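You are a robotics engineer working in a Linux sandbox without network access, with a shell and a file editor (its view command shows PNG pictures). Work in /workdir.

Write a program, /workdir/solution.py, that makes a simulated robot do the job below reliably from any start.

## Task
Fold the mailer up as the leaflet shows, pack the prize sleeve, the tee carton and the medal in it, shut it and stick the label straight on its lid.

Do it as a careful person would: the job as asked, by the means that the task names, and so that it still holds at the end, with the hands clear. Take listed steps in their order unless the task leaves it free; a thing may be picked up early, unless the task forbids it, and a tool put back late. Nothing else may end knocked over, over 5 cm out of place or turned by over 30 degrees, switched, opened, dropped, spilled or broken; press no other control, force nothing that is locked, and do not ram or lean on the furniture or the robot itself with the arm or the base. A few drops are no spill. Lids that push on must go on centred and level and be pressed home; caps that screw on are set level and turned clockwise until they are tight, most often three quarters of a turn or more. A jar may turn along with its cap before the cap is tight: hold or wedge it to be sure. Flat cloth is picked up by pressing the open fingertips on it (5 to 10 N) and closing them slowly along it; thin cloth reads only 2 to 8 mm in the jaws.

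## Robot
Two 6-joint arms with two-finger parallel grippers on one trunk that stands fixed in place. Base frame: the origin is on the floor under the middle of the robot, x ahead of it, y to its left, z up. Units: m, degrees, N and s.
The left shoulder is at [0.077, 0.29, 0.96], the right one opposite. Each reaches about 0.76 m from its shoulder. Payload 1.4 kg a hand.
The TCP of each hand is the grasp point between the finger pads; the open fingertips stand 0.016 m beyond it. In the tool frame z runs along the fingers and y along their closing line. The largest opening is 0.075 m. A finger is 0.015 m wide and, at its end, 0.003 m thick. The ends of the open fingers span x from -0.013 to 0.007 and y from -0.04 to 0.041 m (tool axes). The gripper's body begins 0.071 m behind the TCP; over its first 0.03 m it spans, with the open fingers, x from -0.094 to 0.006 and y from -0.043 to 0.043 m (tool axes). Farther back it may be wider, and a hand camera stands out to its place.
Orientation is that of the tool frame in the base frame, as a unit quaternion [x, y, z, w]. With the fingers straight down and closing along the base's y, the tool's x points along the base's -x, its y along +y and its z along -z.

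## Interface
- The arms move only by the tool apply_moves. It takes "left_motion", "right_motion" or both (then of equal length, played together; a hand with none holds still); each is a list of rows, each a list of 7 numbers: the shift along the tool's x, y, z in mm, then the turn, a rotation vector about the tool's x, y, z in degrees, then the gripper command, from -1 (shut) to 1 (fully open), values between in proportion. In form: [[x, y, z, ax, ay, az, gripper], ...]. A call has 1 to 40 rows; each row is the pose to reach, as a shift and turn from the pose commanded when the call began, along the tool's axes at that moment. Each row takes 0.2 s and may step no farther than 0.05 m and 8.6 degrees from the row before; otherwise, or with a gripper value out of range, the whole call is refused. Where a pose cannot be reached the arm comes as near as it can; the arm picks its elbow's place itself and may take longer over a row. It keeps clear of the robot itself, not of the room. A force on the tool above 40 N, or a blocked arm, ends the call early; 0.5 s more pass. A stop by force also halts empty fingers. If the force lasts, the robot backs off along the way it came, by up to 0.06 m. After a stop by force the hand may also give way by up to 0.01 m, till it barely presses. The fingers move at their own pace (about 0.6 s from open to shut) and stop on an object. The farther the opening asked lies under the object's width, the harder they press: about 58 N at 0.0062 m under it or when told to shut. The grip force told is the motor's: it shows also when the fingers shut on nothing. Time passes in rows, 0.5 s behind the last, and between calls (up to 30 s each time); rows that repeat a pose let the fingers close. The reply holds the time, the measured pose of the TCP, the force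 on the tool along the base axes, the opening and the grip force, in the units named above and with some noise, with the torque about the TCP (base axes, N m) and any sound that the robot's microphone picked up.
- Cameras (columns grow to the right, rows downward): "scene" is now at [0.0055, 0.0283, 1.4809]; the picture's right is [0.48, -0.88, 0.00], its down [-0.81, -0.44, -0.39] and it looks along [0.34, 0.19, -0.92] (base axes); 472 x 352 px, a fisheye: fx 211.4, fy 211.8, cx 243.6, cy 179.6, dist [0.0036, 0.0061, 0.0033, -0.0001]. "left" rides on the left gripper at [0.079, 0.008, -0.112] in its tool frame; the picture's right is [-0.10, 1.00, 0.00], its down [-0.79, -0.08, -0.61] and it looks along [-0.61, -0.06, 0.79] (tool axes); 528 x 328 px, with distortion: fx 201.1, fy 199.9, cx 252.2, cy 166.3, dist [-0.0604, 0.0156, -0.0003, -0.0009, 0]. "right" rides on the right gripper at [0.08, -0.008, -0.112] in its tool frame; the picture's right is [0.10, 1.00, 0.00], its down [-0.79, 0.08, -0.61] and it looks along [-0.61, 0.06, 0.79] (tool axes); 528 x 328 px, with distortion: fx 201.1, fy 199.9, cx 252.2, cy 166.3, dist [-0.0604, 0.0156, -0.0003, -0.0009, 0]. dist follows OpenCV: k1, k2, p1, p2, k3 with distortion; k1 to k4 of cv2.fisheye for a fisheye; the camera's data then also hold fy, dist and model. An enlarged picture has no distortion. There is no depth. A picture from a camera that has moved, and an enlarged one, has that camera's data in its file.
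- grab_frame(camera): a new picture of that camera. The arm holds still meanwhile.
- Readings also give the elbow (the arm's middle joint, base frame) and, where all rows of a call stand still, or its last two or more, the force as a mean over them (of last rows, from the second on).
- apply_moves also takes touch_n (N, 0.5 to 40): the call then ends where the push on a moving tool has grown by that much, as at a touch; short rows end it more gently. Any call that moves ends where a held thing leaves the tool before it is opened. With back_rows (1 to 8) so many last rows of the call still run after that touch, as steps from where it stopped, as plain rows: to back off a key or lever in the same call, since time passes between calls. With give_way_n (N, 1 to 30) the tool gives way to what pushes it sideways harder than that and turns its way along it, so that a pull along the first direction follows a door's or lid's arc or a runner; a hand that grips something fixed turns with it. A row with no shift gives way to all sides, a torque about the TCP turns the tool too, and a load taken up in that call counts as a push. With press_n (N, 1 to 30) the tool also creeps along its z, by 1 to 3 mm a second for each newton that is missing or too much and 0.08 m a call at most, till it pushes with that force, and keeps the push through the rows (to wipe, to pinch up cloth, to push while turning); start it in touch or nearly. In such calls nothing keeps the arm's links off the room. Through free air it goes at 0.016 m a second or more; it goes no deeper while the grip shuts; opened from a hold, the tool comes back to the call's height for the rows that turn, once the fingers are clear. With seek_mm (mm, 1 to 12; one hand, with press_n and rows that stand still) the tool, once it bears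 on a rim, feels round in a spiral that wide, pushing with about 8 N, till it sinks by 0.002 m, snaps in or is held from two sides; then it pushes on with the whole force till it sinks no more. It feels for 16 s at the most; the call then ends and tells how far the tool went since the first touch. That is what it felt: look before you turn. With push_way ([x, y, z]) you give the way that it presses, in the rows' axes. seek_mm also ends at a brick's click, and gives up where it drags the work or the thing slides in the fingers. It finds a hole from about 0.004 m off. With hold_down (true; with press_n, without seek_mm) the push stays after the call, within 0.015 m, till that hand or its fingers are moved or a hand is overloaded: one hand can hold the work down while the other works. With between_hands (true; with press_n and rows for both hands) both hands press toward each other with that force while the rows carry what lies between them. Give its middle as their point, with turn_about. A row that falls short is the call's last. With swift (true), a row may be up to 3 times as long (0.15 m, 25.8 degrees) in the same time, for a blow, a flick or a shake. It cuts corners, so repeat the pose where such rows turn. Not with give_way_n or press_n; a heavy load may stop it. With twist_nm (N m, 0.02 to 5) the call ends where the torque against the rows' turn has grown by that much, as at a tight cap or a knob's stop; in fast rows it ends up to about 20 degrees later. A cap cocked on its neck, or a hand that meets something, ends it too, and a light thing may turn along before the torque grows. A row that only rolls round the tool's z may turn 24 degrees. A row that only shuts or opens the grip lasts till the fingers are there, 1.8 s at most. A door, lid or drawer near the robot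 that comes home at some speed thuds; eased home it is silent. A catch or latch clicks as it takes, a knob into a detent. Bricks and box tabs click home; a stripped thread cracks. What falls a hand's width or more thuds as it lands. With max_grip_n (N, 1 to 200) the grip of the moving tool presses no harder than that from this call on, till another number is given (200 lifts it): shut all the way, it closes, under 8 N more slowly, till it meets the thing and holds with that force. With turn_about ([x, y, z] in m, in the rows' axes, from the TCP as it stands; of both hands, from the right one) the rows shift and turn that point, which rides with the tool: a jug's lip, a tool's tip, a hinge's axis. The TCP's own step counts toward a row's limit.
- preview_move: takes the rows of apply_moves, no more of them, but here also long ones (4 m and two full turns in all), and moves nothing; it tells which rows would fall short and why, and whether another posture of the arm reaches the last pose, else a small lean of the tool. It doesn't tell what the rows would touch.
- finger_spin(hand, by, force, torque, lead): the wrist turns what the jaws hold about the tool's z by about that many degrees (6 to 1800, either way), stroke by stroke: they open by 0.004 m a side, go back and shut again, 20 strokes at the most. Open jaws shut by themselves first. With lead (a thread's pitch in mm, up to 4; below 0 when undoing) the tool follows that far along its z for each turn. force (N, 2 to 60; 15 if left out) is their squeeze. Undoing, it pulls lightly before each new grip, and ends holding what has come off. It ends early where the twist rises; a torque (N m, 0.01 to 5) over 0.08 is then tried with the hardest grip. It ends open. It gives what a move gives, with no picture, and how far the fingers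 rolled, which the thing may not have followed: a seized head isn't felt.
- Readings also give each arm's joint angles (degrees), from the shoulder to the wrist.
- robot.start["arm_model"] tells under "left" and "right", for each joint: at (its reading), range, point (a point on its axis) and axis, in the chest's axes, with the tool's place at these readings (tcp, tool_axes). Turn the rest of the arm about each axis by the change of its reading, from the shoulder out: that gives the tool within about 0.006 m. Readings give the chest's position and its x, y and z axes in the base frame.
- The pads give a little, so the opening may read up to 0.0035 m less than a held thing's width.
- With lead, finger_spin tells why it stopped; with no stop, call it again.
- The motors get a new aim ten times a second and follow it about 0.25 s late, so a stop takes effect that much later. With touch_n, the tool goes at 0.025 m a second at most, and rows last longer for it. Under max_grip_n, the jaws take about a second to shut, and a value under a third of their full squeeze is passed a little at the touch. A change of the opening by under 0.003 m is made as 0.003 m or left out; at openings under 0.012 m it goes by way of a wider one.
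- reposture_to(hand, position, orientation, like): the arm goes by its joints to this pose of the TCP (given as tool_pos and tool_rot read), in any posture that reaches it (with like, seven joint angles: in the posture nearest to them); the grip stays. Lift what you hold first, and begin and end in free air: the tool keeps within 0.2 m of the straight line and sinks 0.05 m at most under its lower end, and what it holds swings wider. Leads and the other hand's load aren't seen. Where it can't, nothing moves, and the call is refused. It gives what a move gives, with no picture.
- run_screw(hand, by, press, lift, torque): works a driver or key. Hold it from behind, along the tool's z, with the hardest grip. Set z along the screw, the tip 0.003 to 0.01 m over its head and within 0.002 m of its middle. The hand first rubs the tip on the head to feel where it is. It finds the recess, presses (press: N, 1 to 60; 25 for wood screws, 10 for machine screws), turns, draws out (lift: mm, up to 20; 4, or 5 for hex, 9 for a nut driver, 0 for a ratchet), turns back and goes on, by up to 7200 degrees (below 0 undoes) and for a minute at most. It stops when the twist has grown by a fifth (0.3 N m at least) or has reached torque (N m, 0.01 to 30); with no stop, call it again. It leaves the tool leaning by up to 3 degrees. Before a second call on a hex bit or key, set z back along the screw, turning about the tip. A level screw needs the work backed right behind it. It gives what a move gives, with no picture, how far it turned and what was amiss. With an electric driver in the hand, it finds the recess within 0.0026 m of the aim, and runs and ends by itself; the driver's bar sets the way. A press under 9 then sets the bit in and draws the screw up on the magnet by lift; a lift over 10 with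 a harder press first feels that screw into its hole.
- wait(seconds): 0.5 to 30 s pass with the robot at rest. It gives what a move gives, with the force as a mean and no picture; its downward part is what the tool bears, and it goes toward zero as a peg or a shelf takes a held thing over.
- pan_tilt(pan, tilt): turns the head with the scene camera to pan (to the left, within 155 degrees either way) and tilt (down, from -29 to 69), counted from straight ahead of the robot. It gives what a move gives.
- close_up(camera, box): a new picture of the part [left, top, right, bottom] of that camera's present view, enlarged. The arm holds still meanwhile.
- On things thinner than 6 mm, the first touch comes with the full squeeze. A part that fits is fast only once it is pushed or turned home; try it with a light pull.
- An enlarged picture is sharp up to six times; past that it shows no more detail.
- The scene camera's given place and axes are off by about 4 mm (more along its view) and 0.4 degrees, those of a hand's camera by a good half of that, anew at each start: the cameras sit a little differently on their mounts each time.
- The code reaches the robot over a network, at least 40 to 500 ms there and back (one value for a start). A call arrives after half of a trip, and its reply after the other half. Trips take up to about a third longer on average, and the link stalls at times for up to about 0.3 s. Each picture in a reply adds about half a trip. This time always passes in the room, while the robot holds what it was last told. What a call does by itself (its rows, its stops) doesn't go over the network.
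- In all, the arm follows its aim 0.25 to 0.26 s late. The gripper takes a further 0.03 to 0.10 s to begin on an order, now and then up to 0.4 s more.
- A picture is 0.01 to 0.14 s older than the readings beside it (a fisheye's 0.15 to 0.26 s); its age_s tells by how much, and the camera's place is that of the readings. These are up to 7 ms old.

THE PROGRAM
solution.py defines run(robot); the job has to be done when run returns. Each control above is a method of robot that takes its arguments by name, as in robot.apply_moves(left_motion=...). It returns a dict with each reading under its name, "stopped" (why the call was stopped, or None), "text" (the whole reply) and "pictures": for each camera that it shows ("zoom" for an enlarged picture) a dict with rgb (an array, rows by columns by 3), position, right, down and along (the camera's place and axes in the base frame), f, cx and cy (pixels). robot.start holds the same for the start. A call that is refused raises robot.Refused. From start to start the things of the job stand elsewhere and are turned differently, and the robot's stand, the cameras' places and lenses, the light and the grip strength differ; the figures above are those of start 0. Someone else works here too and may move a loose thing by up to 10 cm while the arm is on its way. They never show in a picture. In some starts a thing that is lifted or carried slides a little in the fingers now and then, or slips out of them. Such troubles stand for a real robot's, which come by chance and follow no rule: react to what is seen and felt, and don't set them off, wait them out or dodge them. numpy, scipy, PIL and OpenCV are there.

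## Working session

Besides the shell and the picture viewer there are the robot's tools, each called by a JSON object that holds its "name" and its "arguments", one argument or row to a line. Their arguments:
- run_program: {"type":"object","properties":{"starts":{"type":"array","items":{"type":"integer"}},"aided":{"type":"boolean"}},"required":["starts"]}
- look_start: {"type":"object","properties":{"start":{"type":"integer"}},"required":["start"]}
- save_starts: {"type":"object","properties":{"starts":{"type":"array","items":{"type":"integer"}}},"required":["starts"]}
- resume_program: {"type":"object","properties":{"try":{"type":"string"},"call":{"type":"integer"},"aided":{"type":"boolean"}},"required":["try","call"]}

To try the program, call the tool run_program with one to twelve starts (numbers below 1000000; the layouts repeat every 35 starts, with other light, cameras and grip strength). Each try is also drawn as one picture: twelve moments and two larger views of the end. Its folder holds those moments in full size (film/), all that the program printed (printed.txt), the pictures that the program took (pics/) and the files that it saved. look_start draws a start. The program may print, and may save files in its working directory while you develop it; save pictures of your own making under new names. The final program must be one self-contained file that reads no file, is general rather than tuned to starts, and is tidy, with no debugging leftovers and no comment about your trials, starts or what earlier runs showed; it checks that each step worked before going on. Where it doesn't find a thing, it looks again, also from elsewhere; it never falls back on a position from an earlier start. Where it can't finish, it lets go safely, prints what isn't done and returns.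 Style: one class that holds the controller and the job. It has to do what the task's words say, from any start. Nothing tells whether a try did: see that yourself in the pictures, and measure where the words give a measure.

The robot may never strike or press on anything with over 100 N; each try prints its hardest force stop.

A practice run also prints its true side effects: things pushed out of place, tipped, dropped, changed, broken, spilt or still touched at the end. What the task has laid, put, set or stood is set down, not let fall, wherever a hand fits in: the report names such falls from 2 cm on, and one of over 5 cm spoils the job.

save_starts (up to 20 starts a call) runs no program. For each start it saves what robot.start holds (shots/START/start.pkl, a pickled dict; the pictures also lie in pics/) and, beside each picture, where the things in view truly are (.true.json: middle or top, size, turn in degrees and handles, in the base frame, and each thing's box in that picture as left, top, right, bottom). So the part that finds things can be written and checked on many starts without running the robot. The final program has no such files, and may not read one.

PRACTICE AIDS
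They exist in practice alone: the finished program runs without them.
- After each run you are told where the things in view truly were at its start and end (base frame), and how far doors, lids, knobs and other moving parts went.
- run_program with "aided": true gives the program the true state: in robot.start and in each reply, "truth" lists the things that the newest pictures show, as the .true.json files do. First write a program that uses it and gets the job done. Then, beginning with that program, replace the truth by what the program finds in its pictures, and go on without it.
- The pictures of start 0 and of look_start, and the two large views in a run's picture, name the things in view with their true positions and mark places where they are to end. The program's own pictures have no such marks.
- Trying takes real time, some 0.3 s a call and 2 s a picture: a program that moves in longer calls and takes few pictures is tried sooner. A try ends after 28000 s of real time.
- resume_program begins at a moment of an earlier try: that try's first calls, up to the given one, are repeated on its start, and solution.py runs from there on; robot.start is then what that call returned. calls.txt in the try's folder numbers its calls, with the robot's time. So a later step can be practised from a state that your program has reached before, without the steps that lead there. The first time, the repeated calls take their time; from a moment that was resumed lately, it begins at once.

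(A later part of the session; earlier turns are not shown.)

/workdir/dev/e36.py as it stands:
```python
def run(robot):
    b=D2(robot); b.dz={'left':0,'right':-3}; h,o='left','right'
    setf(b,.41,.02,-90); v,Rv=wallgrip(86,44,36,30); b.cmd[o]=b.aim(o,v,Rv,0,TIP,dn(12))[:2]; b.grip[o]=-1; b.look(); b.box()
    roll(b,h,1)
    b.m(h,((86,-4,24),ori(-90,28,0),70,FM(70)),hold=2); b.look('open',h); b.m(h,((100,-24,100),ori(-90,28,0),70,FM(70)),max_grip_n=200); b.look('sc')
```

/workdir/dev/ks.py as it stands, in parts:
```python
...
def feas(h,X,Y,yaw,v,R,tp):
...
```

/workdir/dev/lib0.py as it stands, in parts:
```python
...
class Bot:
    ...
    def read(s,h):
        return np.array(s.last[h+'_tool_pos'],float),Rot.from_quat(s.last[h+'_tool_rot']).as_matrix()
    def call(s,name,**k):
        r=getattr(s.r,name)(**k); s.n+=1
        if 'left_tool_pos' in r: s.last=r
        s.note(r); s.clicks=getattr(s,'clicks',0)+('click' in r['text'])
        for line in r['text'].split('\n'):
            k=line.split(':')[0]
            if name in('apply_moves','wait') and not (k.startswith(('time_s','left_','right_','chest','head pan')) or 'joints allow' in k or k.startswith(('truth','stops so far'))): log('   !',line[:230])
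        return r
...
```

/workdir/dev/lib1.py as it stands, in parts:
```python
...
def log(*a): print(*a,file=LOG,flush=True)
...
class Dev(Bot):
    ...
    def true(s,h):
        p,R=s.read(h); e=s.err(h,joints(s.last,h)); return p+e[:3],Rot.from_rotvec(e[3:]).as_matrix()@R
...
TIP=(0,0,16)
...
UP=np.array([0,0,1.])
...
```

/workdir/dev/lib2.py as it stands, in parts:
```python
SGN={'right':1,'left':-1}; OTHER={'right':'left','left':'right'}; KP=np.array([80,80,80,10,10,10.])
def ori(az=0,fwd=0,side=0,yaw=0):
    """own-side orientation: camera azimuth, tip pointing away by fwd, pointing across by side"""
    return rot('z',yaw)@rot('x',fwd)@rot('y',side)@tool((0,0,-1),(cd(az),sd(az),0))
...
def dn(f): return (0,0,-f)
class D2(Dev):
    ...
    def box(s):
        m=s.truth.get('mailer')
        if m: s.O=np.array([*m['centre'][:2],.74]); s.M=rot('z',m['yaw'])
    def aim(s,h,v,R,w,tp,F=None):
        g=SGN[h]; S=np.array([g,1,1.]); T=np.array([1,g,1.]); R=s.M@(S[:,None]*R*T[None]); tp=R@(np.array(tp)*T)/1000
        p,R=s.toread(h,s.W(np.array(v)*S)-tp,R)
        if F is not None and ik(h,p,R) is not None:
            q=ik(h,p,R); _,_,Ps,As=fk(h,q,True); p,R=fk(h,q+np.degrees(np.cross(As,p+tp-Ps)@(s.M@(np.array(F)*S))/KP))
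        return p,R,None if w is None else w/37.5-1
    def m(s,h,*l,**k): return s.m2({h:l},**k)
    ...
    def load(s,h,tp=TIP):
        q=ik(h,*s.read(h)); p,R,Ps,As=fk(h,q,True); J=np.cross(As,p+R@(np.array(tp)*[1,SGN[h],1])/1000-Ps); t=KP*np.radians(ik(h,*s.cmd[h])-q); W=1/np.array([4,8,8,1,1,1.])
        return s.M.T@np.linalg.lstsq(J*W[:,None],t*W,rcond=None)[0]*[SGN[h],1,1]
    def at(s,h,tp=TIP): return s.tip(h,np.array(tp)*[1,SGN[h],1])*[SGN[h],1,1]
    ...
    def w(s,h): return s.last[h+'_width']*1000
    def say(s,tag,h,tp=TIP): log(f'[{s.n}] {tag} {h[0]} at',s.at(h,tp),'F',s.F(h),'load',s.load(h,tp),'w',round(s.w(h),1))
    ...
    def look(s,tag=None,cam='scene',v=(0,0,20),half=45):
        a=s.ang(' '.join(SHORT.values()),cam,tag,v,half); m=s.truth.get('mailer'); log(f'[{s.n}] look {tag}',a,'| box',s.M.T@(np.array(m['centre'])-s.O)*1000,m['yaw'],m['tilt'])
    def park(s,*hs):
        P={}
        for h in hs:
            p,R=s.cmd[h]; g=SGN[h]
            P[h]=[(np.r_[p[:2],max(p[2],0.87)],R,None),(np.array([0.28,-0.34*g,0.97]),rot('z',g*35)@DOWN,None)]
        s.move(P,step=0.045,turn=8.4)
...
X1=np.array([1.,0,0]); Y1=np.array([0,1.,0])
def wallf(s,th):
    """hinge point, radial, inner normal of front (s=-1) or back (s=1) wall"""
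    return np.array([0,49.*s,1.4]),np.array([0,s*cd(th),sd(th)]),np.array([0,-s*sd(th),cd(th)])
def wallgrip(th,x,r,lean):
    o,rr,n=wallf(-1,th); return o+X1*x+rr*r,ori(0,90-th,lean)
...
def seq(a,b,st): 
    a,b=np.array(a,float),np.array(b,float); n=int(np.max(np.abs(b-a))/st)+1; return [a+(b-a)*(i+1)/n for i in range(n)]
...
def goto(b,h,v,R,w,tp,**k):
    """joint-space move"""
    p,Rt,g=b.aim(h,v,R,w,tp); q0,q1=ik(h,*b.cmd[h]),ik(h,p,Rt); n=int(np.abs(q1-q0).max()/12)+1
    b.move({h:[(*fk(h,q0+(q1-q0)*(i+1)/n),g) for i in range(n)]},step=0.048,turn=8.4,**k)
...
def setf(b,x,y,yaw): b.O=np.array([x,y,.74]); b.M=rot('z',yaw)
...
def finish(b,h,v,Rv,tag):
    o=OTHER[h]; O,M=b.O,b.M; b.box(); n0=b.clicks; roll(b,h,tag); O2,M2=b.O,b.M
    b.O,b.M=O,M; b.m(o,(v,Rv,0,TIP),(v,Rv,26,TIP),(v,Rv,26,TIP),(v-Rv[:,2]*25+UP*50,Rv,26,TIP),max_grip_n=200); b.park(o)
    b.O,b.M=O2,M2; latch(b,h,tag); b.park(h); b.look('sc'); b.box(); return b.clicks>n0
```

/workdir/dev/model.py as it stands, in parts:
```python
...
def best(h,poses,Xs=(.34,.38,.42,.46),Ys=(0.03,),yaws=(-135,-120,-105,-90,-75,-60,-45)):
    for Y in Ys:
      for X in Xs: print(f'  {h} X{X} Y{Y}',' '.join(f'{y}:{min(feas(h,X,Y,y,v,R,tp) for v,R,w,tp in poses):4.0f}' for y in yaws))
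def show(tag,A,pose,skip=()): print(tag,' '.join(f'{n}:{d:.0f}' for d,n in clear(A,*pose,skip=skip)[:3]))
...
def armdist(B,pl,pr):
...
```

```bash
cd /workdir; python3 - <<'E'
import json
for t in json.load(open('shots/12/pics/000_scene.true.json'))['things']:
    if t['name'] in('mailer inside','label','medal','mailer','mailer lid','mailer tuck flap','tee carton','prize sleeve'): print({k:v for k,v in t.items() if k!='box'})
E
cat >> dev/lib2.py <<'E'
def pack(b,h,name,x,y,z,z0):
    t=b.truth[name]; cx,cy=t['centre'][:2]; rad=np.degrees(np.arctan2(cy+.3*SGN[h],cx-.06)); per=90 if name=='medal' else 180; a=(t['yaw']-rad+per/2)%per-per/2+rad-90; O,M=b.O,b.M
    R=ori(-90,30,0); setf(b,cx,cy,a); goto(b,h,(0,-20,90),R,72,TIP); b.m(h,((0,0,z),R,72,TIP),hold=1); b.say('at',h); b.m(h,((0,0,z),R,0,TIP),hold=5,max_grip_n=10); b.say('item',h); w=b.w(h); e=b.at(h)-[0,0,z]
    b.m(h,((0,0,z+85),R,0,TIP)); b.O,b.M=O,M; v=np.array([x,y+e[1],z+z0+e[2]])
    goto(b,h,(x,y-25,z+85),R,0,TIP); b.m(h,((*v[:2],z+75),R,0,TIP),hold=1); b.say('over',h); b.look('o'+name[:3],h); b.m(h,(v+UP*4,R,0,TIP),step=0.012); b.m(h,(v,R,0,TIP,dn(1.5)),hold=2,step=0.004); b.say('set',h)
    b.m(h,(v,R,w+7,TIP),hold=2); b.m(h,(v+[0,-10,90],R,w+7,TIP),max_grip_n=200); b.park(h); b.look(name[:3]); t=b.truth[name]; b.box(); log(name,b.M.T@(np.array(t['centre'])-b.O)*1000,t['yaw']-b.truth['mailer']['yaw'])
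def takeside(b,h):
    v,R=np.array([80,-27,42.]),ori(-90,30,0); goto(b,h,v+[0,-20,60],R,26,TIP); b.m(h,(v+UP*30,R,26,TIP),(v,R,26,TIP),(v,R,26,TIP),(v,R,0,TIP),hold=4,max_grip_n=20); b.m(h,(v,R,0,TIP,dn(6))); b.say('side',h); return v,R
def dropside(b,h,v,R):
    b.m(h,(v,R,0,TIP),(v,R,22,TIP),(v,R,22,TIP),(v+[0,-10,40],R,22,TIP),(v+[40,-40,90],R,22,TIP),max_grip_n=200); b.park(h)
def wingpath(y0=51.5,z=112):
    R=ori(0,0,45); P=lambda w:(-13,-w/2,16) if R[1,1]>0 else (-13,w/2,16)
    K=[(100,14,36),(99,0,36),(94,-14,36),(85,-22,36),(73,-25,36),(60,-24,34),(49,-21,28)]
    return [((x,y0+y,z),R,w,P(w)) for x,y,w in K],lambda w:((49,y0+1.5-w,z),R,w,P(w))
def foldwing(b,h,w=8):
    o=OTHER[h]; v,Rv=takeside(b,o); K,S=wingpath(); k=K[0]
    goto(b,h,np.add(k[0],(45,0,40)),*k[1:]); b.m(h,k,hold=1); b.look('w0',h); b.m(h,*K[1:5],step=0.007,hold=1); b.say('w90',h,k[3]); b.look('w90',h); b.m(h,*K[5:],step=0.007,hold=1); b.look('w130',h)
    b.m(h,S(20),S(14),S(w),hold=3,max_grip_n=30); b.say('sq',h); b.look('sq',h); b.m(h,S(30),hold=1,max_grip_n=200); k=S(40); b.m(h,(np.add(k[0],(45,6,15)),*k[1:]),(np.add(k[0],(70,0,60)),*k[1:])); b.park(h); dropside(b,o,v,Rv); b.look('wing'); b.box()
def flapf(L,T,B=88):
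    o,rr,_=wallf(1,B); o=o+rr*57.3; _,rl,nl=wallf(1,B+L); c=o+rl*94.3; _,rf,nf=wallf(1,B+L+T); return c,rl,nl,rf,nf
def flapgrip(L,T,x=25,r=28,lean=35):
    c,_,_,rf,_=flapf(L,T); return c+rf*r+X1*x,ori(0,88+L+T-90,lean)
E
cat > /tmp/a.py <<'E'
exec(open('/workdir/dev/model.py').read())
A0=dict(F=88,B=88,L=-1,**{s+k:v for s in'LR' for k,v in dict(o=90,t=82,i=98,fe=90,be=90).items()})
K,S=wingpath()
for k,ph in zip(K+[S(8)],(0,10,45,70,90,120,140,167)):
    show(f'wing {ph}',dict(A0,Rw=ph),k); print('     ',[round(feas(h,.42,.06,-90,k[0],k[1],k[3])) for h in('left','right')],round(armdist((.42,.06,-90),k,((80,-27,42),ori(-90,30,0),9,TIP))))
for ph in(0,100): show('hold',dict(A0,Rw=ph),((80,-27,42),ori(-90,30,0),26,TIP))
for lean in(20,35,50):
  for L,T in((-1,0),(-5,60),(-10,100),(-12,115),(-20,130)):
    v,R=flapgrip(L,T,lean=lean); show(f'flap {lean} {L} {T}',dict(A0,Rw=98,Lw=98,L=L,T=T),(v,R,2.7,TIP),('T',)); print('     ',[round(feas(h,.42,.06,-90,v,R,TIP)) for h in('left','right')],round(armdist((.42,.06,-90),(v,R,0,TIP),((80,-27,42),ori(-90,30,0),9,TIP))))
for x,z,w in((33,30,50),(-22,11,47),(22,29,57)): show('pack',A0,((x,7,z),ori(-90,30,0),w,TIP))
E
cat dev/ks.py | head -3; python3 /tmp/a.py
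```

```text
{'name': 'mailer', 'centre': [0.384, 0.056, 0.741], 'size': [0.166, 0.098, 0.003], 'yaw': -91.0, 'tilt': 0, 'foot_top_z': [0.74, 0.743]}
{'name': 'prize sleeve', 'centre': [0.609, 0.286, 0.761], 'size': [0.088, 0.043, 0.043], 'yaw': -170.0, 'tilt': 0, 'foot_top_z': [0.74, 0.783]}
{'name': 'mailer inside', 'top': [0.388, 0.056, 0.743], 'size': [0.122, 0.071], 'yaw': -91.0}
{'name': 'tee carton', 'centre': [0.455, 0.383, 0.749], 'size': [0.076, 0.04, 0.018], 'yaw': 111.0, 'tilt': 0, 'foot_top_z': [0.74, 0.758]}
{'name': 'medal', 'centre': [0.355, -0.209, 0.749], 'size': [0.05, 0.05, 0.018], 'yaw': -172.0, 'tilt': 0, 'foot_top_z': [0.74, 0.758]}
{'name': 'label', 'centre': [0.602, -0.17, 0.804], 'size': [0.056, 0.072, 0.0], 'yaw': -97.0, 'tilt': 0, 'foot_top_z': [0.804, 0.805]}
import os,sys; os.chdir('/tmp')
for f in('lib0','kin2','cal12','lib1','lib2'): exec(open(f'/workdir/dev/{f}.py').read())
def feas(h,X,Y,yaw,v,R,tp):
wing 0 f-Rw:1 f-L:31 f-T:39
      [34, 46] 151
wing 10 f-Rw:-5 f-L:29 f-T:38
      [34, 46] 147
wing 45 f-Rw:0 f-L:29 f-T:37
      [36, 47] 139
wing 70 f-Rw:2 f-L:17 f-T:26
      [37, 47] 129
wing 90 f-Rw:-0 f-L:7 f-T:14
      [40, 48] 118
wing 120 f-Rw:2 f-T:4 f-L:4
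      [42, 48] 105
wing 140 f-T:-1 f-L:1 f-Rw:2
      [44, 49] 95
wing 167 f-T:-6 f-L:-4 f-Rw:-4
      [44, 49] 97
hold f-F:4 f-Ri:8 f-Rt:8
hold f-F:4 f-Ri:8 f-Rt:8
flap 20 -1 0 f-L:24 f-Rw:50 body-T:58
      [9, -99] 70
flap 20 -5 60 f-L:24 f-Rw:42 body-T:58
      [28, 51] 6
flap 20 -10 100 f-Rw:22 f-L:23 body-Rw:52
      [-10, 8] 4
flap 20 -12 115 f-Rw:18 f-L:20 body-F:22
      [-33, -15] 7
flap 20 -20 130 body-F:-3 body-Ri:6 body-Rt:6
      [-40, -23] 3
flap 35 -1 0 f-L:23 f-Rw:50 body-T:54
      [21, 19] 72
flap 35 -5 60 f-L:23 f-Rw:39 body-T:54
      [22, 40] 36
flap 35 -10 100 f-Rw:12 f-L:22 body-Rw:42
      [-15, 1] 35
flap 35 -12 115 f-Rw:5 f-L:18 body-Ri:22
      [-36, -18] 35
flap 35 -20 130 body-F:-3 f-Rw:1 body-Ri:3
      [-41, -24] 35
flap 50 -1 0 f-L:21 f-Rw:48 body-T:49
      [32, 43] 74
flap 50 -5 60 f-L:21 f-Rw:33 body-T:49
      [20, 34] 58
flap 50 -10 100 f-Rw:0 f-L:20 body-Rw:37
      [-15, -2] 59
flap 50 -12 115 f-Rw:-6 f-L:17 body-Ri:22
      [-33, -18] 62
flap 50 -20 130 f-Rw:-13 body-F:-3 body-Ri:-1
      [-38, -23] 68
pack f-Ri:3 f-Rt:3 f-Ro:9
pack f-Li:4 f-Lt:4 f-O:5
pack f-Ri:9 f-Rt:9 body-L:10
```

```bash
cd /workdir; cat dev/ks.py | tail -8; cat > /tmp/a.py <<'E'
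exec(open('/workdir/dev/model.py').read())
for lean in (35,45):
  for end in((-10,105),(-12,115)):
    P=[(*flapgrip(L,T,lean=lean),0,TIP) for L,T in((-1,0),(-5,60),end)]; print(lean,end); best('right',P,Xs=(.42,.46,.50),Ys=(0.0,0.06),yaws=(-105,-90,-75,-60))
E
python3 /tmp/a.py
```

```text
def feas(h,X,Y,yaw,v,R,tp):
    g=SGN[h]; S=np.array([g,1,1.]); T=np.array([1,g,1.]); M=rot('z',yaw); R=M@(S[:,None]*R*T[None]); p=np.array([X,Y,.74])+M@(np.array(v)*S)/1000-R@(np.array(tp)*T)/1000
    q=ik(h,p,R)
    if q is None: return -99
    m=min(margin(h,p,R),162-q[2]); _,_,Ps,_=fk(h,q,True); u=np.linspace(0,1,6)[:,None]
    S=np.vstack([Ps[2]+(Ps[3]-Ps[2])*u,Ps[3]+(Ps[4]-Ps[3])*u,Ps[4]+R[:,2]*0.09*u])
    bd=np.linalg.norm(np.maximum(np.stack([S[:,0],abs(S[:,1])-.08,S[:,2]-.82],-1),0),axis=-1).min()
    return min(m,(bd-0.210)*400)
35 (-10, 105)
  right X0.42 Y0.0 -105: -13 -90: -16 -75: -99 -60: -99
  right X0.46 Y0.0 -105:  -8 -90: -99 -75: -99 -60: -99
  right X0.5 Y0.0 -105:  -2 -90: -99 -75: -99 -60: -99
  right X0.42 Y0.06 -105:  -4 -90:  -7 -75: -99 -60: -99
  right X0.46 Y0.06 -105:   1 -90: -99 -75: -99 -60: -99
  right X0.5 Y0.06 -105: -99 -90: -99 -75: -99 -60: -99
35 (-12, 115)
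  right X0.42 Y0.0 -105: -26 -90: -27 -75: -99 -60: -99
  right X0.46 Y0.0 -105: -19 -90: -99 -75: -99 -60: -99
  right X0.5 Y0.0 -105: -12 -90: -99 -75: -99 -60: -99
  right X0.42 Y0.06 -105: -16 -90: -18 -75: -99 -60: -99
  right X0.46 Y0.06 -105: -10 -90: -99 -75: -99 -60: -99
  right X0.5 Y0.06 -105: -99 -90: -99 -75: -99 -60: -99
45 (-10, 105)
  right X0.42 Y0.0 -105: -17 -90: -17 -75: -14 -60: -99
  right X0.46 Y0.0 -105: -10 -90: -10 -75: -99 -60: -99
  right X0.5 Y0.0 -105:  -4 -90: -99 -75: -99 -60: -99
  right X0.42 Y0.06 -105:  -7 -90:  -8 -75: -99 -60: -99
  right X0.46 Y0.06 -105:  -2 -90:  -3 -75: -99 -60: -99
  right X0.5 Y0.06 -105:   3 -90: -99 -75: -99 -60: -99
45 (-12, 115)
  right X0.42 Y0.0 -105: -27 -90: -27 -75: -24 -60: -99
  right X0.46 Y0.0 -105: -20 -90: -19 -75: -99 -60: -99
  right X0.5 Y0.0 -105: -13 -90: -99 -75: -99 -60: -99
  right X0.42 Y0.06 -105: -18 -90: -18 -75: -99 -60: -99
  right X0.46 Y0.06 -105: -12 -90: -12 -75: -99 -60: -99
  right X0.5 Y0.06 -105:  -6 -90: -99 -75: -99 -60: -99
```

```bash
cd /workdir; cat >> dev/lib2.py <<'E'
def preflap(b,h):
    G=lambda L,T:flapgrip(L,T,25,28,45); v,R=G(-1,0); goto(b,h,v-R[:,2]*55,R,44,TIP); b.m(h,(v,R,44,TIP),(v,R,44,TIP),(v,R,0,TIP),hold=2,max_grip_n=200); b.say('flap',h); b.look('fg',h)
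    if not 0.1<b.w(h)<5: return
    b.m(h,*[(*G(*k),0,TIP,dn(4)) for k in seq((-1,0),(-11,97),6)],hold=2); b.say('flap',h); b.look('f97',h); b.call('wait',seconds=15)
    v,R=G(0,60); b.m(h,*[(*G(*k),0,TIP,dn(1)) for k in seq((-11,97),(0,60),6)],(v,R,24,TIP),(v,R,24,TIP),(v-R[:,2]*60,R,24,TIP)); b.look('frest',h); b.box(); return True
def corner(L,T,r,s,x=22,lam=40,B=90):
    c,rl,nl,rf,nf=flapf(L,T,B); Pf=c+rf*r-nf*1.4; d=c-rl*s-nl*1.4-Pf; w=np.linalg.norm(d); fw=np.degrees(np.arctan2(d[2],d[1]))
    if fw<0: fw=0; w=max(d[1]+4,38)
    return Pf+X1*x,ori(0,fw,lam),w,(7,w/2,16)
def close(b,h):
    k=corner(2,55,35,10); goto(b,h,k[0]+[45,0,45],*k[1:]); b.m(h,(k[0]+UP*25,*k[1:]),k,hold=1); b.look('c0',h)
    K=[(2,55,35,10),(10,100,35,11),(30,107,35,22),(55,110,35,30),(66,109,35,30)]
    for k0,k1 in zip(K,K[1:]):
        b.m(h,*[(*corner(*k),dn(1.5)) for k in seq(k0,k1,4)],hold=2); k=corner(*k1); b.say('c',h,k[3]); log('   want',k[0]); b.look(f'c{k1[0]}',h)
    R=k[1]
    def rear(L,w,f=2): c,rl,nl,_,_=flapf(L,0,90); return c-rl*30-nl*1.4+X1*22,R,w,(7,-w/2,16),dn(f)
    b.m(h,rear(66,48),rear(66,62),hold=2); b.look('rel',h)
    b.m(h,rear(72,62,3),rear(80,62,4),rear(90,62,5),hold=2,step=0.005); b.say('down',h,(7,-31,16)); b.look('down',h)
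    b.m(h,rear(90,62,14),hold=3); b.look('press',h); b.call('wait',seconds=5); b.m(h,rear(90,62,0),(rear(90,62)[0]+[20,0,70],*rear(90,62)[1:4])); b.look('off',h); b.park(h)
E
cat > dev/e43.py <<'E'
def run(robot):
    b=D2(robot); b.dz={'left':0,'right':-3}; o,h='left','right'; b.look(None,h)
    setf(b,.41,.06,-90); v,Rv=wallgrip(88,44,36,30); b.cmd[o]=b.aim(o,v,Rv,0,TIP,dn(12))[:2]; b.grip[o]=-1
    if not finish(b,h,v,Rv,None): return
    pack(b,'left','prize sleeve',33,7,27,2.7); pack(b,'left','tee carton',-22,5,8,2.7); pack(b,'right','medal',22,5,8,20.7)
    foldwing(b,'left'); foldwing(b,'right')
    goto(b,o,(95,0,130),ori(0,0,35),40,TIP); b.m(o,((85,0,68),ori(0,0,35),40,TIP),hold=1); b.m(o,((85,0,58),ori(0,0,35),40,TIP),((85,0,58),ori(0,0,35),40,TIP,dn(8)),step=0.006,hold=1); b.say('ridge',o)
    if preflap(b,h): close(b,h)
    b.m(o,((85,0,58),ori(0,0,35),40,TIP),((120,0,110),ori(0,0,35),40,TIP)); b.park(o); b.look('end')
E
sed 's/; b.cmd\[o\]=b.aim(o,v,Rv,0,TIP,dn(12))\[:2\]//' dev/e43.py > dev/e43d.py; dev/mk e43d; python3 dev/dry.py 12 .42 .06 -90 2>&1 | tail; grep -E 'NO IK|LIMIT' /tmp/log.txt; dev/mk e43
```

```text
calls 130 time 209
```

{"name": "resume_program", "arguments": {
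  "try": "059_start12",
  "call": 334,
  "aided": true
}}

```text
start 12: the program crashed; ended at 727 s after 62 calls; force stops 0; side effects: pz box right side is still touched; pz box right inner is still touched; picture: runs/060_start12/film.png
truly, at the start (base frame, m): mailer middle [0.384, 0.056, 0.741], turned -91.0 degrees; prize sleeve middle [0.609, 0.286, 0.761], turned -170.0 degrees; mailer inside top [0.388, 0.056, 0.743], turned -91.0 degrees; tee carton middle [0.455, 0.383, 0.749], turned 111.0 degrees; medal middle [0.355, -0.209, 0.749], turned -172.0 degrees; label middle [0.602, -0.17, 0.804], turned -97.0 degrees; mailer right front ear middle [0.307, -0.044, 0.741], turned to -0.0 degrees (shut 90.0, open 0.0); mailer right outer wall middle [0.383, -0.056, 0.741], turned to -0.0 degrees (shut 90.0, open 0.0); mailer right wall top middle [0.383, -0.088, 0.741], turned to -0.0 degrees (shut 90.0, open 0.0); mailer front wall middle [0.307, 0.057, 0.741], turned to 0.0 degrees (shut 90.0, open 0.0); mailer right inner wall middle [0.382, -0.119, 0.741], turned to -0.0 degrees (shut 90.0, open 0.0); mailer right back ear middle [0.459, -0.046, 0.741], turned to 0.0 degrees (shut 90.0, open 0.0); mailer left front ear middle [0.309, 0.158, 0.741], turned to -0.0 degrees (shut 90.0, open 0.0); mailer back wall middle [0.462, 0.055, 0.741], turned to -0.0 degrees (shut 90.0, open 0.0); mailer left outer wall middle [0.385, 0.168, 0.741], turned to -0.0 degrees (shut 90.0, open 0.0); mailer right lid wing middle [0.537, -0.038, 0.741], turned to 0.0 degrees (shut 90.0, open 0.0)
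truly, at the end (base frame, m): mailer middle [0.395, -0.084, 0.741], turned -111.0 degrees; prize sleeve middle [0.425, 0.096, 0.761], turned -179.0 degrees; mailer inside top [0.398, -0.085, 0.743], turned -111.0 degrees; tee carton middle [0.402, -0.059, 0.752], turned 173.0 degrees; medal middle [0.375, -0.116, 0.752], turned 157.0 degrees; label middle [0.602, -0.17, 0.804], turned -97.0 degrees; mailer right wall top middle [0.366, -0.159, 0.799], turned to 84.5 degrees (shut 90.0, open 0.0); mailer right front ear middle [0.34, -0.149, 0.769], turned to 89.4 degrees (shut 90.0, open 0.0); mailer right inner wall middle [0.367, -0.156, 0.771], turned to 95.9 degrees (shut 90.0, open 0.0); mailer right outer wall middle [0.365, -0.162, 0.77], turned to 89.6 degrees (shut 90.0, open 0.0); mailer front wall middle [0.348, -0.066, 0.77], turned to 89.4 degrees (shut 90.0, open 0.0); mailer right lid wing middle [0.41, -0.189, 0.846], turned to -1.4 degrees (shut 90.0, open 0.0); mailer back wall middle [0.44, -0.102, 0.77], turned to 89.5 degrees (shut 90.0, open 0.0); mailer lid middle [0.442, -0.102, 0.846], turned to -1.5 degrees (shut 90.0, open 0.0); mailer left inner wall middle [0.422, -0.013, 0.772], turned to 96.0 degrees (shut 90.0, open 0.0); mailer left front ear middle [0.397, 0.001, 0.769], turned to 89.4 degrees (shut 90.0, open 0.0)
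truly, parts that move: mailer right front ear turns from 90 (shut) to 0 (open) degrees: -0 at the start, -0 to 90 on the way, 89.4 at the end; mailer right outer wall turns from 90 (shut) to 0 (open) degrees: -0 at the start, -0.1 to 90.4 on the way, 89.6 at the end; mailer right wall top turns from 90 (shut) to 0 (open) degrees: -0 at the start, -0.2 to 98.5 on the way, 84.5 at the end; mailer front wall turns from 90 (shut) to 0 (open) degrees: 0 at the start, 0 to 89.4 on the way, 89.4 at the end; mailer right inner wall turns from 90 (shut) to 0 (open) degrees: -0 at the start, -0.1 to 109 on the way, 95.9 at the end; mailer right back ear turns from 90 (shut) to 0 (open) degrees: 0 at the start, 0 to 90 on the way, 89.4 at the end; mailer left front ear turns from 90 (shut) to 0 (open) degrees: -0 at the start, -0 to 90 on the way, 89.4 at the end; mailer back wall turns from 90 (shut) to 0 (open) degrees: -0 at the start, -0 to 90.1 on the way, 89.5 at the end
Traceback (most recent call last):
  File "solution.py", line 470, in run
    foldwing(b,'left'); foldwing(b,'right')
    ~~~~~~~~^^^^^^^^^^
  File "solution.py", line 440, in foldwing
    goto(b,h,np.add(k[0],(45,0,40)),*k[1:]); b.m(h,k,hold=1); b.look('w0',h); b.m(h,*K[1:5],step=0.007,hold=1); b.say('w90',h,k[3]); b.look('w90',h); b.m(h,*K[5:],step=0.007,hold=1); b.look('w130',h)
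    ~~~~^^^^^^^^^^^^^^^^^^^^^^^^^^^^^^^^^^^
  File "solution.py", line 342, in goto
    p,Rt,g=b.aim(h,v,R,w,tp); q0,q1=ik(h,*b.cmd[h]),ik(h,p,Rt); n=int(np.abs(q1-q0).max()/12)+1
                                                                             ~~^~~
TypeError: unsupported operand type(s) for -: 'NoneType' and 'float'
```

```bash
cd /workdir; dev/lg 6 320 | sed 's/ [LR][fb]e=[0-9.]*//g; s/ [LR][oi]=[0-9.]*//g' | cut -c1-150
```

```text
[1] look None F=87.6 B=88.0 Lt=83.3 Lw=-14.0 | box [0. 0. 3.] -90.0 1
[3] up r at [69.5 -6.5 80.8] F [ 1.8 -1.5  2.4] load [-4.3  2.1 -6.2] w 30.6
[4] look None F=87.4 Lt=83.3 Rt=12.5 | box [0. 0. 2.] -90.0 1
[5] mid r at [63.  -7.1 44.5] F [-0.8  0.1  3.1] load [-0.6 -0.2 -7.6] w 24.8
[6] look None F=86.4 Lt=83.3 Rt=98.5 | box [0. 0. 2.] -90.0 0
[7] low r at [50.1 -8.5 12.2] F [ 0.8 -0.4  1.1] load [-0.4  1.  -3.7] w 34.2
[8] look None F=86.6 Lt=83.3 Rt=98.1 | box [0. 0. 2.] -90.0 0
[9] close r at [74.6 -5.5 12.2] F [-0.8 -0.4 -0.9] load [-0.1  1.1 -2.6] w 10.3
[10] look None F=86.6 B=88.3 Lt=83.3 Rt=70.2 | box [-1.  0.  1.] -89.0 0
[11] shut r at [80.  -5.4 12.3] F [ 0.3 -0.8 -0.1] load [-0.1  0.8 -1.4] w 8.9
   ! heard: click
[14] lean r at [65.4 -3.8 13.1] F [ 2.3 -1.6  6.2] load [ 2.9  0.1 -4.9] w 14.9
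[15] look None F=87.9 B=88.4 Rt=85.3 | box [-10.   6.   4.] -89.0 1
[17] look None F=89.1 B=89.1 Lt=83.3 Rt=84.8 | box [-2.  3.  1.] -89.0 0
[20] look sc F=89.1 B=89.1 Lt=83.3 Lw=-14.0 Rt=84.8 | box [-2.  3.  1.] -89.0 0
[22] at l at [ 0.4 -2.3 28.6] F [-0.1 -1.1  0.6] load [ 0.   0.6 -1.2] w 71.7
[23] item l at [ 0.1  0.2 28.4] F [ 0.1 -0.4 -0.6] load [ 0.1  0.1 -0.5] w 42.8
[26] over l at [36.5  2.7 97.8] F [ 0.  -0.8 -1.5] load [-0.  -0.2  1.2] w 42.4
[27] look opri F=89.2 B=89.5 Lt=83.3 Lw=-12.7 Rt=84.8 | box [106.3 -42.9   1. ] -89.0 0
[29] set l at [35.   3.5 30.7] F [ 1.8 -0.5  1.3] load [-0.2  0.7 -2.2] w 42.4
[33] look pri F=89.3 Lt=83.3 Rt=84.8 | box [103.4 -32.8   1. ] -100.0 0
prize sleeve [-144.    10.2   21. ] -79.0
[35] at l at [ 2.9 -2.5 10.8] F [0.4 0.8 0.7] load [-0.1  0.7 -1.6] w 72.5
[36] item l at [ 1.1 -0.9  8.4] F [-0.3 -0.5  1.4] load [-0.1  0.2 -0.3] w 38.7
[39] over l at [-20.3   0.3  81.5] F [ 0.6 -1.3 -1.1] load [ 0.1  0.1 -0. ] w 38.5
[40] look otee F=89.4 B=90.1 Lt=83.3 Lw=-13.7 Rt=84.8 | box [46.9 -0.9  2. ] -114.0 1
[42] set l at [-21.9   3.   13.7] F [-0.4 -1.6  2.1] load [-0.1  0.5 -2.7] w 38.5
[46] look tee F=89.4 B=89.7 Lw=-13.7 Rt=84.8 | box [48.5  1.4  1. ] -113.0 0
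tee carton [-27.8  -1.   12. ] 283.0
[48] at r at [-0.2  6.7 17.4] F [ 0.6 -1.6  3.9] load [ -0.1   4.2 -10.3] w 71.8
[49] item r at [-1.   8.5 16.8] F [ 0.6 -0.9  1.4] load [ 0.   2.7 -7.6] w 35.5
[52] over r at [24.3 12.8 85.6] F [ 1.3 -1.1  0.4] load [-0.3  0.4 -1.3] w 35.5
[53] look omed F=89.4 B=89.7 Lt=83.3 Rt=84.6 | box [-12.3   3.5   3. ] -112.0 2
[55] set r at [24.7 10.6 37.3] F [ 0.3 -0.7  0.6] load [-0.3  0.7 -2. ] w 35.5
[59] look med F=89.4 B=89.5 Lw=-13.7 Rt=84.6 | box [-11.7   7.    1. ] -111.0 0
medal [36.7 -6.3 12. ] 268.0
[62] side r at [ 79.9 -26.3  45. ] F [ 2.4 -3.2  7.1] load [-0.1  0.5 -7.2] w 9.0
NO IK left [531.3  40.6 894.1]
```

View /workdir/t.png

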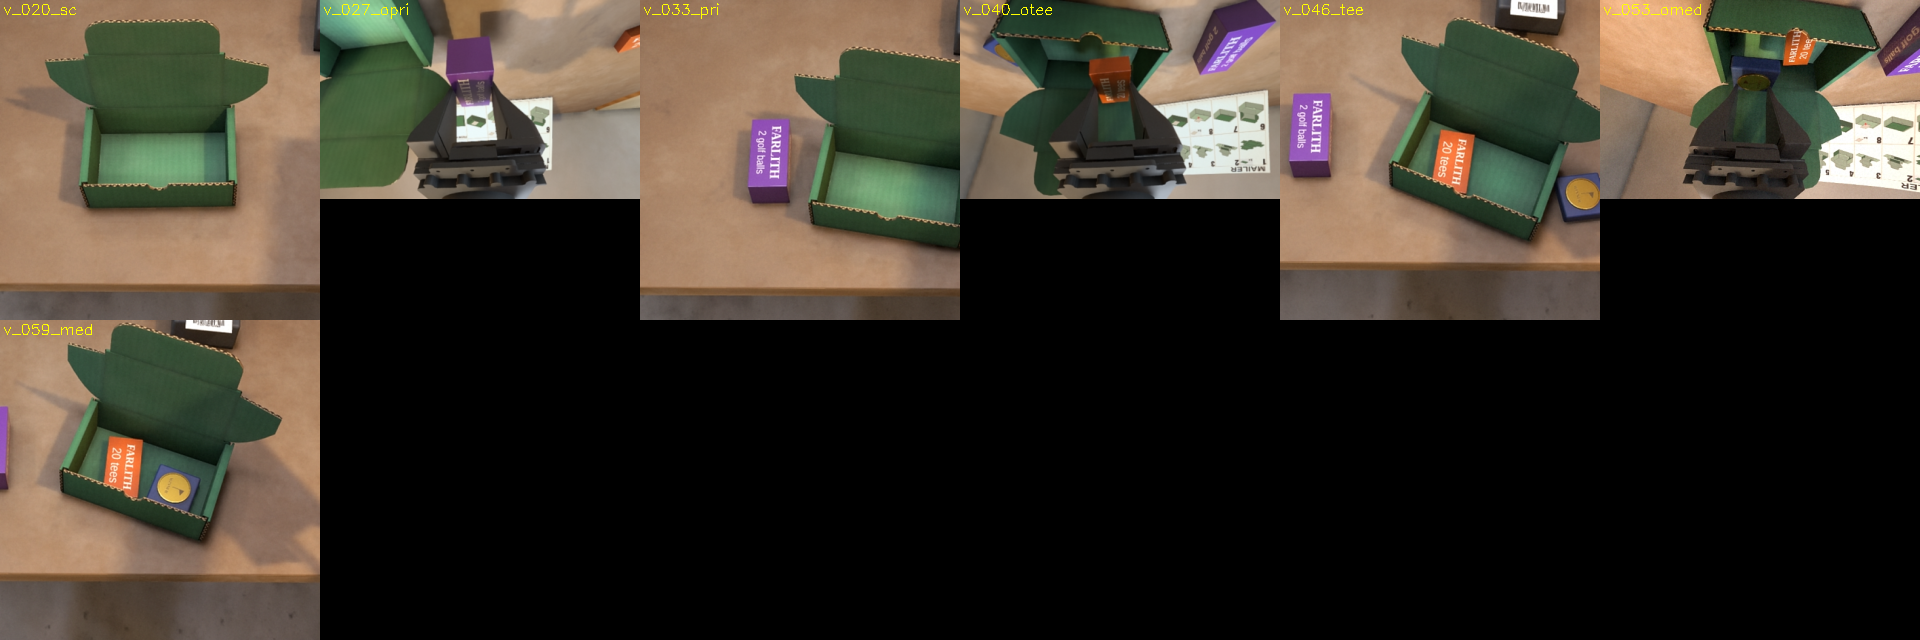

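```bash
cd /workdir; ls dev runs | head -150; cat dev/lib0.py
```

```text
dev:
bodyfit.py
cal12.py
cam.py
dry.py
e1.py
e10.py
e11.py
e12.py
e13.py
e14.py
e15.py
e16.py
e17.py
e18.py
e19.py
e2.py
e20.py
e21.py
e22.py
e23.py
e24.py
e25.py
e26.py
e27.py
e28.py
e29.py
e3.py
e30.py
e31.py
e32.py
e33.py
e34.py
e35.py
e36.py
e37.py
e38.py
e39.py
e4.py
e40.py
e41.py
e42.py
e43.py
e43d.py
e5.py
e6.py
e7.py
e8.py
e9.py
fitarm.py
fitarm2.py
fitarm3.py
fitarm4.py
kfit.py
kin.py
kin2.py
ks.py
lagfit.py
lay.py
lay2.py
lg
lib0.py
lib1.py
lib2.py
mk
mkcal.py
model.py
mont.py
o1.py
pnp.py
pnp12.pkl
pnp14.pkl
pnp18.pkl
q1.py
q2.py
t_kin.py

runs:
002_start1
004_start1
005_start12
006_start12
007_start12
007_start14
007_start18
008_start12
009_start12
010_start12
011_start12
012_start12
013_start12
014_start12
015_start12
016_start12
017_start12
018_start12
019_start12
020_start12
021_start12
022_start12
023_start12
024_start12
025_start12
026_start12
027_start12
027_start14
028_start12
029_start12
030_start12
031_start12
032_start12
033_start12
034_start12
035_start12
036_start12
037_start12
038_start12
039_start12
040_start12
041_start12
042_start12
043_start12
044_start12
045_start12
046_start12
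047_start12
048_start12
049_start12
050_start12
051_start12
052_start12
053_start12
054_start12
055_start12
056_start12
057_start12
058_start12
059_start12
060_start12
import numpy as np, pickle, cv2
from scipy.spatial.transform import Rotation as Rot

def rot(axis,deg):
    a=np.asarray({'x':(1,0,0),'y':(0,1,0),'z':(0,0,1)}.get(axis,axis) if isinstance(axis,str) else axis,float)
    return Rot.from_rotvec(a/np.linalg.norm(a)*np.radians(deg)).as_matrix()
DOWN=np.diag([-1.,1,-1])

class Bot:
    def __init__(s,robot):
        s.r=robot; s.last=robot.start; s.n=0
        s.cmd={h:s.read(h) for h in('left','right')}
        s.grip={h:float(np.clip(s.last[h+'_width']/0.075*2-1,-1,1)) for h in('left','right')}
        s.truth={}; s.note(robot.start)
    def note(s,r):
        for t in r.get('truth',[]) or []: s.truth[t['name']]=t
    def read(s,h):
        return np.array(s.last[h+'_tool_pos'],float),Rot.from_quat(s.last[h+'_tool_rot']).as_matrix()
    def call(s,name,**k):
        r=getattr(s.r,name)(**k); s.n+=1
        if 'left_tool_pos' in r: s.last=r
        s.note(r); s.clicks=getattr(s,'clicks',0)+('click' in r['text'])
        for line in r['text'].split('\n'):
            k=line.split(':')[0]
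            if name in('apply_moves','wait') and not (k.startswith(('time_s','left_','right_','chest','head pan')) or 'joints allow' in k or k.startswith(('truth','stops so far'))): log('   !',line[:230])
        return r
    def move(s,paths,step=0.03,turn=7.0,hold=0,**k):
        """paths: hand -> list of (p,R,grip) waypoints, equal counts"""
        hands=list(paths); cur={h:(*s.cmd[h],s.grip[h]) for h in hands}; rows={h:[] for h in hands}
        for i in range(len(paths[hands[0]])):
            n=1; tg={}
            for h in hands:
                p,R,g=paths[h][i]; p0,R0,g0=cur[h]
                p=p0 if p is None else np.asarray(p,float); R=R0 if R is None else R; g=g0 if g is None else g
                tg[h]=(p,R,g)
                n=max(n,int(np.ceil(np.linalg.norm(p-p0)/step-1e-6)),int(np.ceil(np.degrees(Rot.from_matrix(R0.T@R).magnitude())/turn-1e-6)))
            for h in hands:
                p,R,g=tg[h]; p0,R0,g0=cur[h]; rv=Rot.from_matrix(R0.T@R).as_rotvec()
                for j in range(1,n+1):
                    rows[h].append((p0+(p-p0)*j/n,R0@Rot.from_rotvec(rv*j/n).as_matrix(),g0+(g-g0)*j/n))
                cur[h]=tg[h]
        for h in hands: rows[h]+= [rows[h][-1]]*hold
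        N=len(rows[hands[0]])
        a=0
        while a<N:
            args={}
            for h in hands:
                p0,R0=s.cmd[h]; p,R,g=rows[h][a]; n=int(max(np.linalg.norm(p-p0)/.045,np.degrees(Rot.from_matrix(R0.T@R).magnitude())/8.45))
                if n:
                    for h2 in hands:
                        p0,R0=s.cmd[h2]; p,R,g=rows[h2][a]; rv=Rot.from_matrix(R0.T@R).as_rotvec()
                        rows[h2][a:a]=[(p0+(p-p0)*j/(n+1),R0@Rot.from_rotvec(rv*j/(n+1)).as_matrix(),g) for j in range(1,n+1)]
                    N+=n
            for h in hands:
                p0,R0=s.cmd[h]
                args[h+'_motion']=[[*map(float,R0.T@(p-p0)*1000),*map(float,np.degrees(Rot.from_matrix(R0.T@R).as_rotvec())),float(g)] for p,R,g in rows[h][a:a+40]]
            r=s.call('apply_moves',**args,**k)
            for h in hands:
                p,R,g=rows[h][min(a+40,N)-1]; s.cmd[h]=(p,R); s.grip[h]=g
            if r['stopped'] or 'out of reach' in r['text'] or 'short by' in r['text']:
                idle={h:s.cmd[h] for h in s.cmd if h not in hands}
                for h in (s.cmd if r['stopped'] else hands): s.cmd[h]=s.read(h)
                if 'left the tool' not in r['text']: break
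                for h,(p,R) in idle.items(): hands.append(h); rows[h]=[(p,R,s.grip[h])]*N
                for h in hands: rows[h]=rows[h]+[rows[h][-1]]
                N+=1; a+=int(r['text'].split('stopped in row ')[1].split()[0])-40
            a+=40
        return r
    def go(s,h,p=None,R=None,g=None,**k): return s.move({h:[(p,R,g)]},**k)
    def pix(s,cam,P):
        d=np.asarray(P)-cam['position']; v=np.array([d@cam['right'],d@cam['down'],d@cam['along']])
        if cam.get('model')=='fisheye':
            r=np.hypot(v[0],v[1]); th=np.arctan2(r,v[2]); k=cam['dist']; t=th*(1+k[0]*th**2+k[1]*th**4+k[2]*th**6+k[3]*th**8)
            return np.array([cam['cx']+cam['f']*t*v[0]/r,cam['cy']+cam['fy']*t*v[1]/r])
        x,y=v[0]/v[2],v[1]/v[2]
        if 'dist' in cam:
            k=cam['dist']; r2=x*x+y*y; f=1+k[0]*r2+k[1]*r2*r2; x,y=x*f,y*f
        return np.array([cam['cx']+cam['f']*x,cam['cy']+cam.get('fy',cam['f'])*y])
    def frame(s,c):
        r=s.call('grab_frame',camera=c); return r['pictures'][c]
    def zoom(s,c,cam,P,half):
        u=s.pix(cam,P)
        H,W=cam['rgb'].shape[:2]
        u=np.clip(u,half,[W-half,H-half])
        r=s.call('close_up',camera=c,box=[int(u[0]-half),int(u[1]-half),int(u[0]+half),int(u[1]+half)])
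        return r['pictures']['zoom']
```

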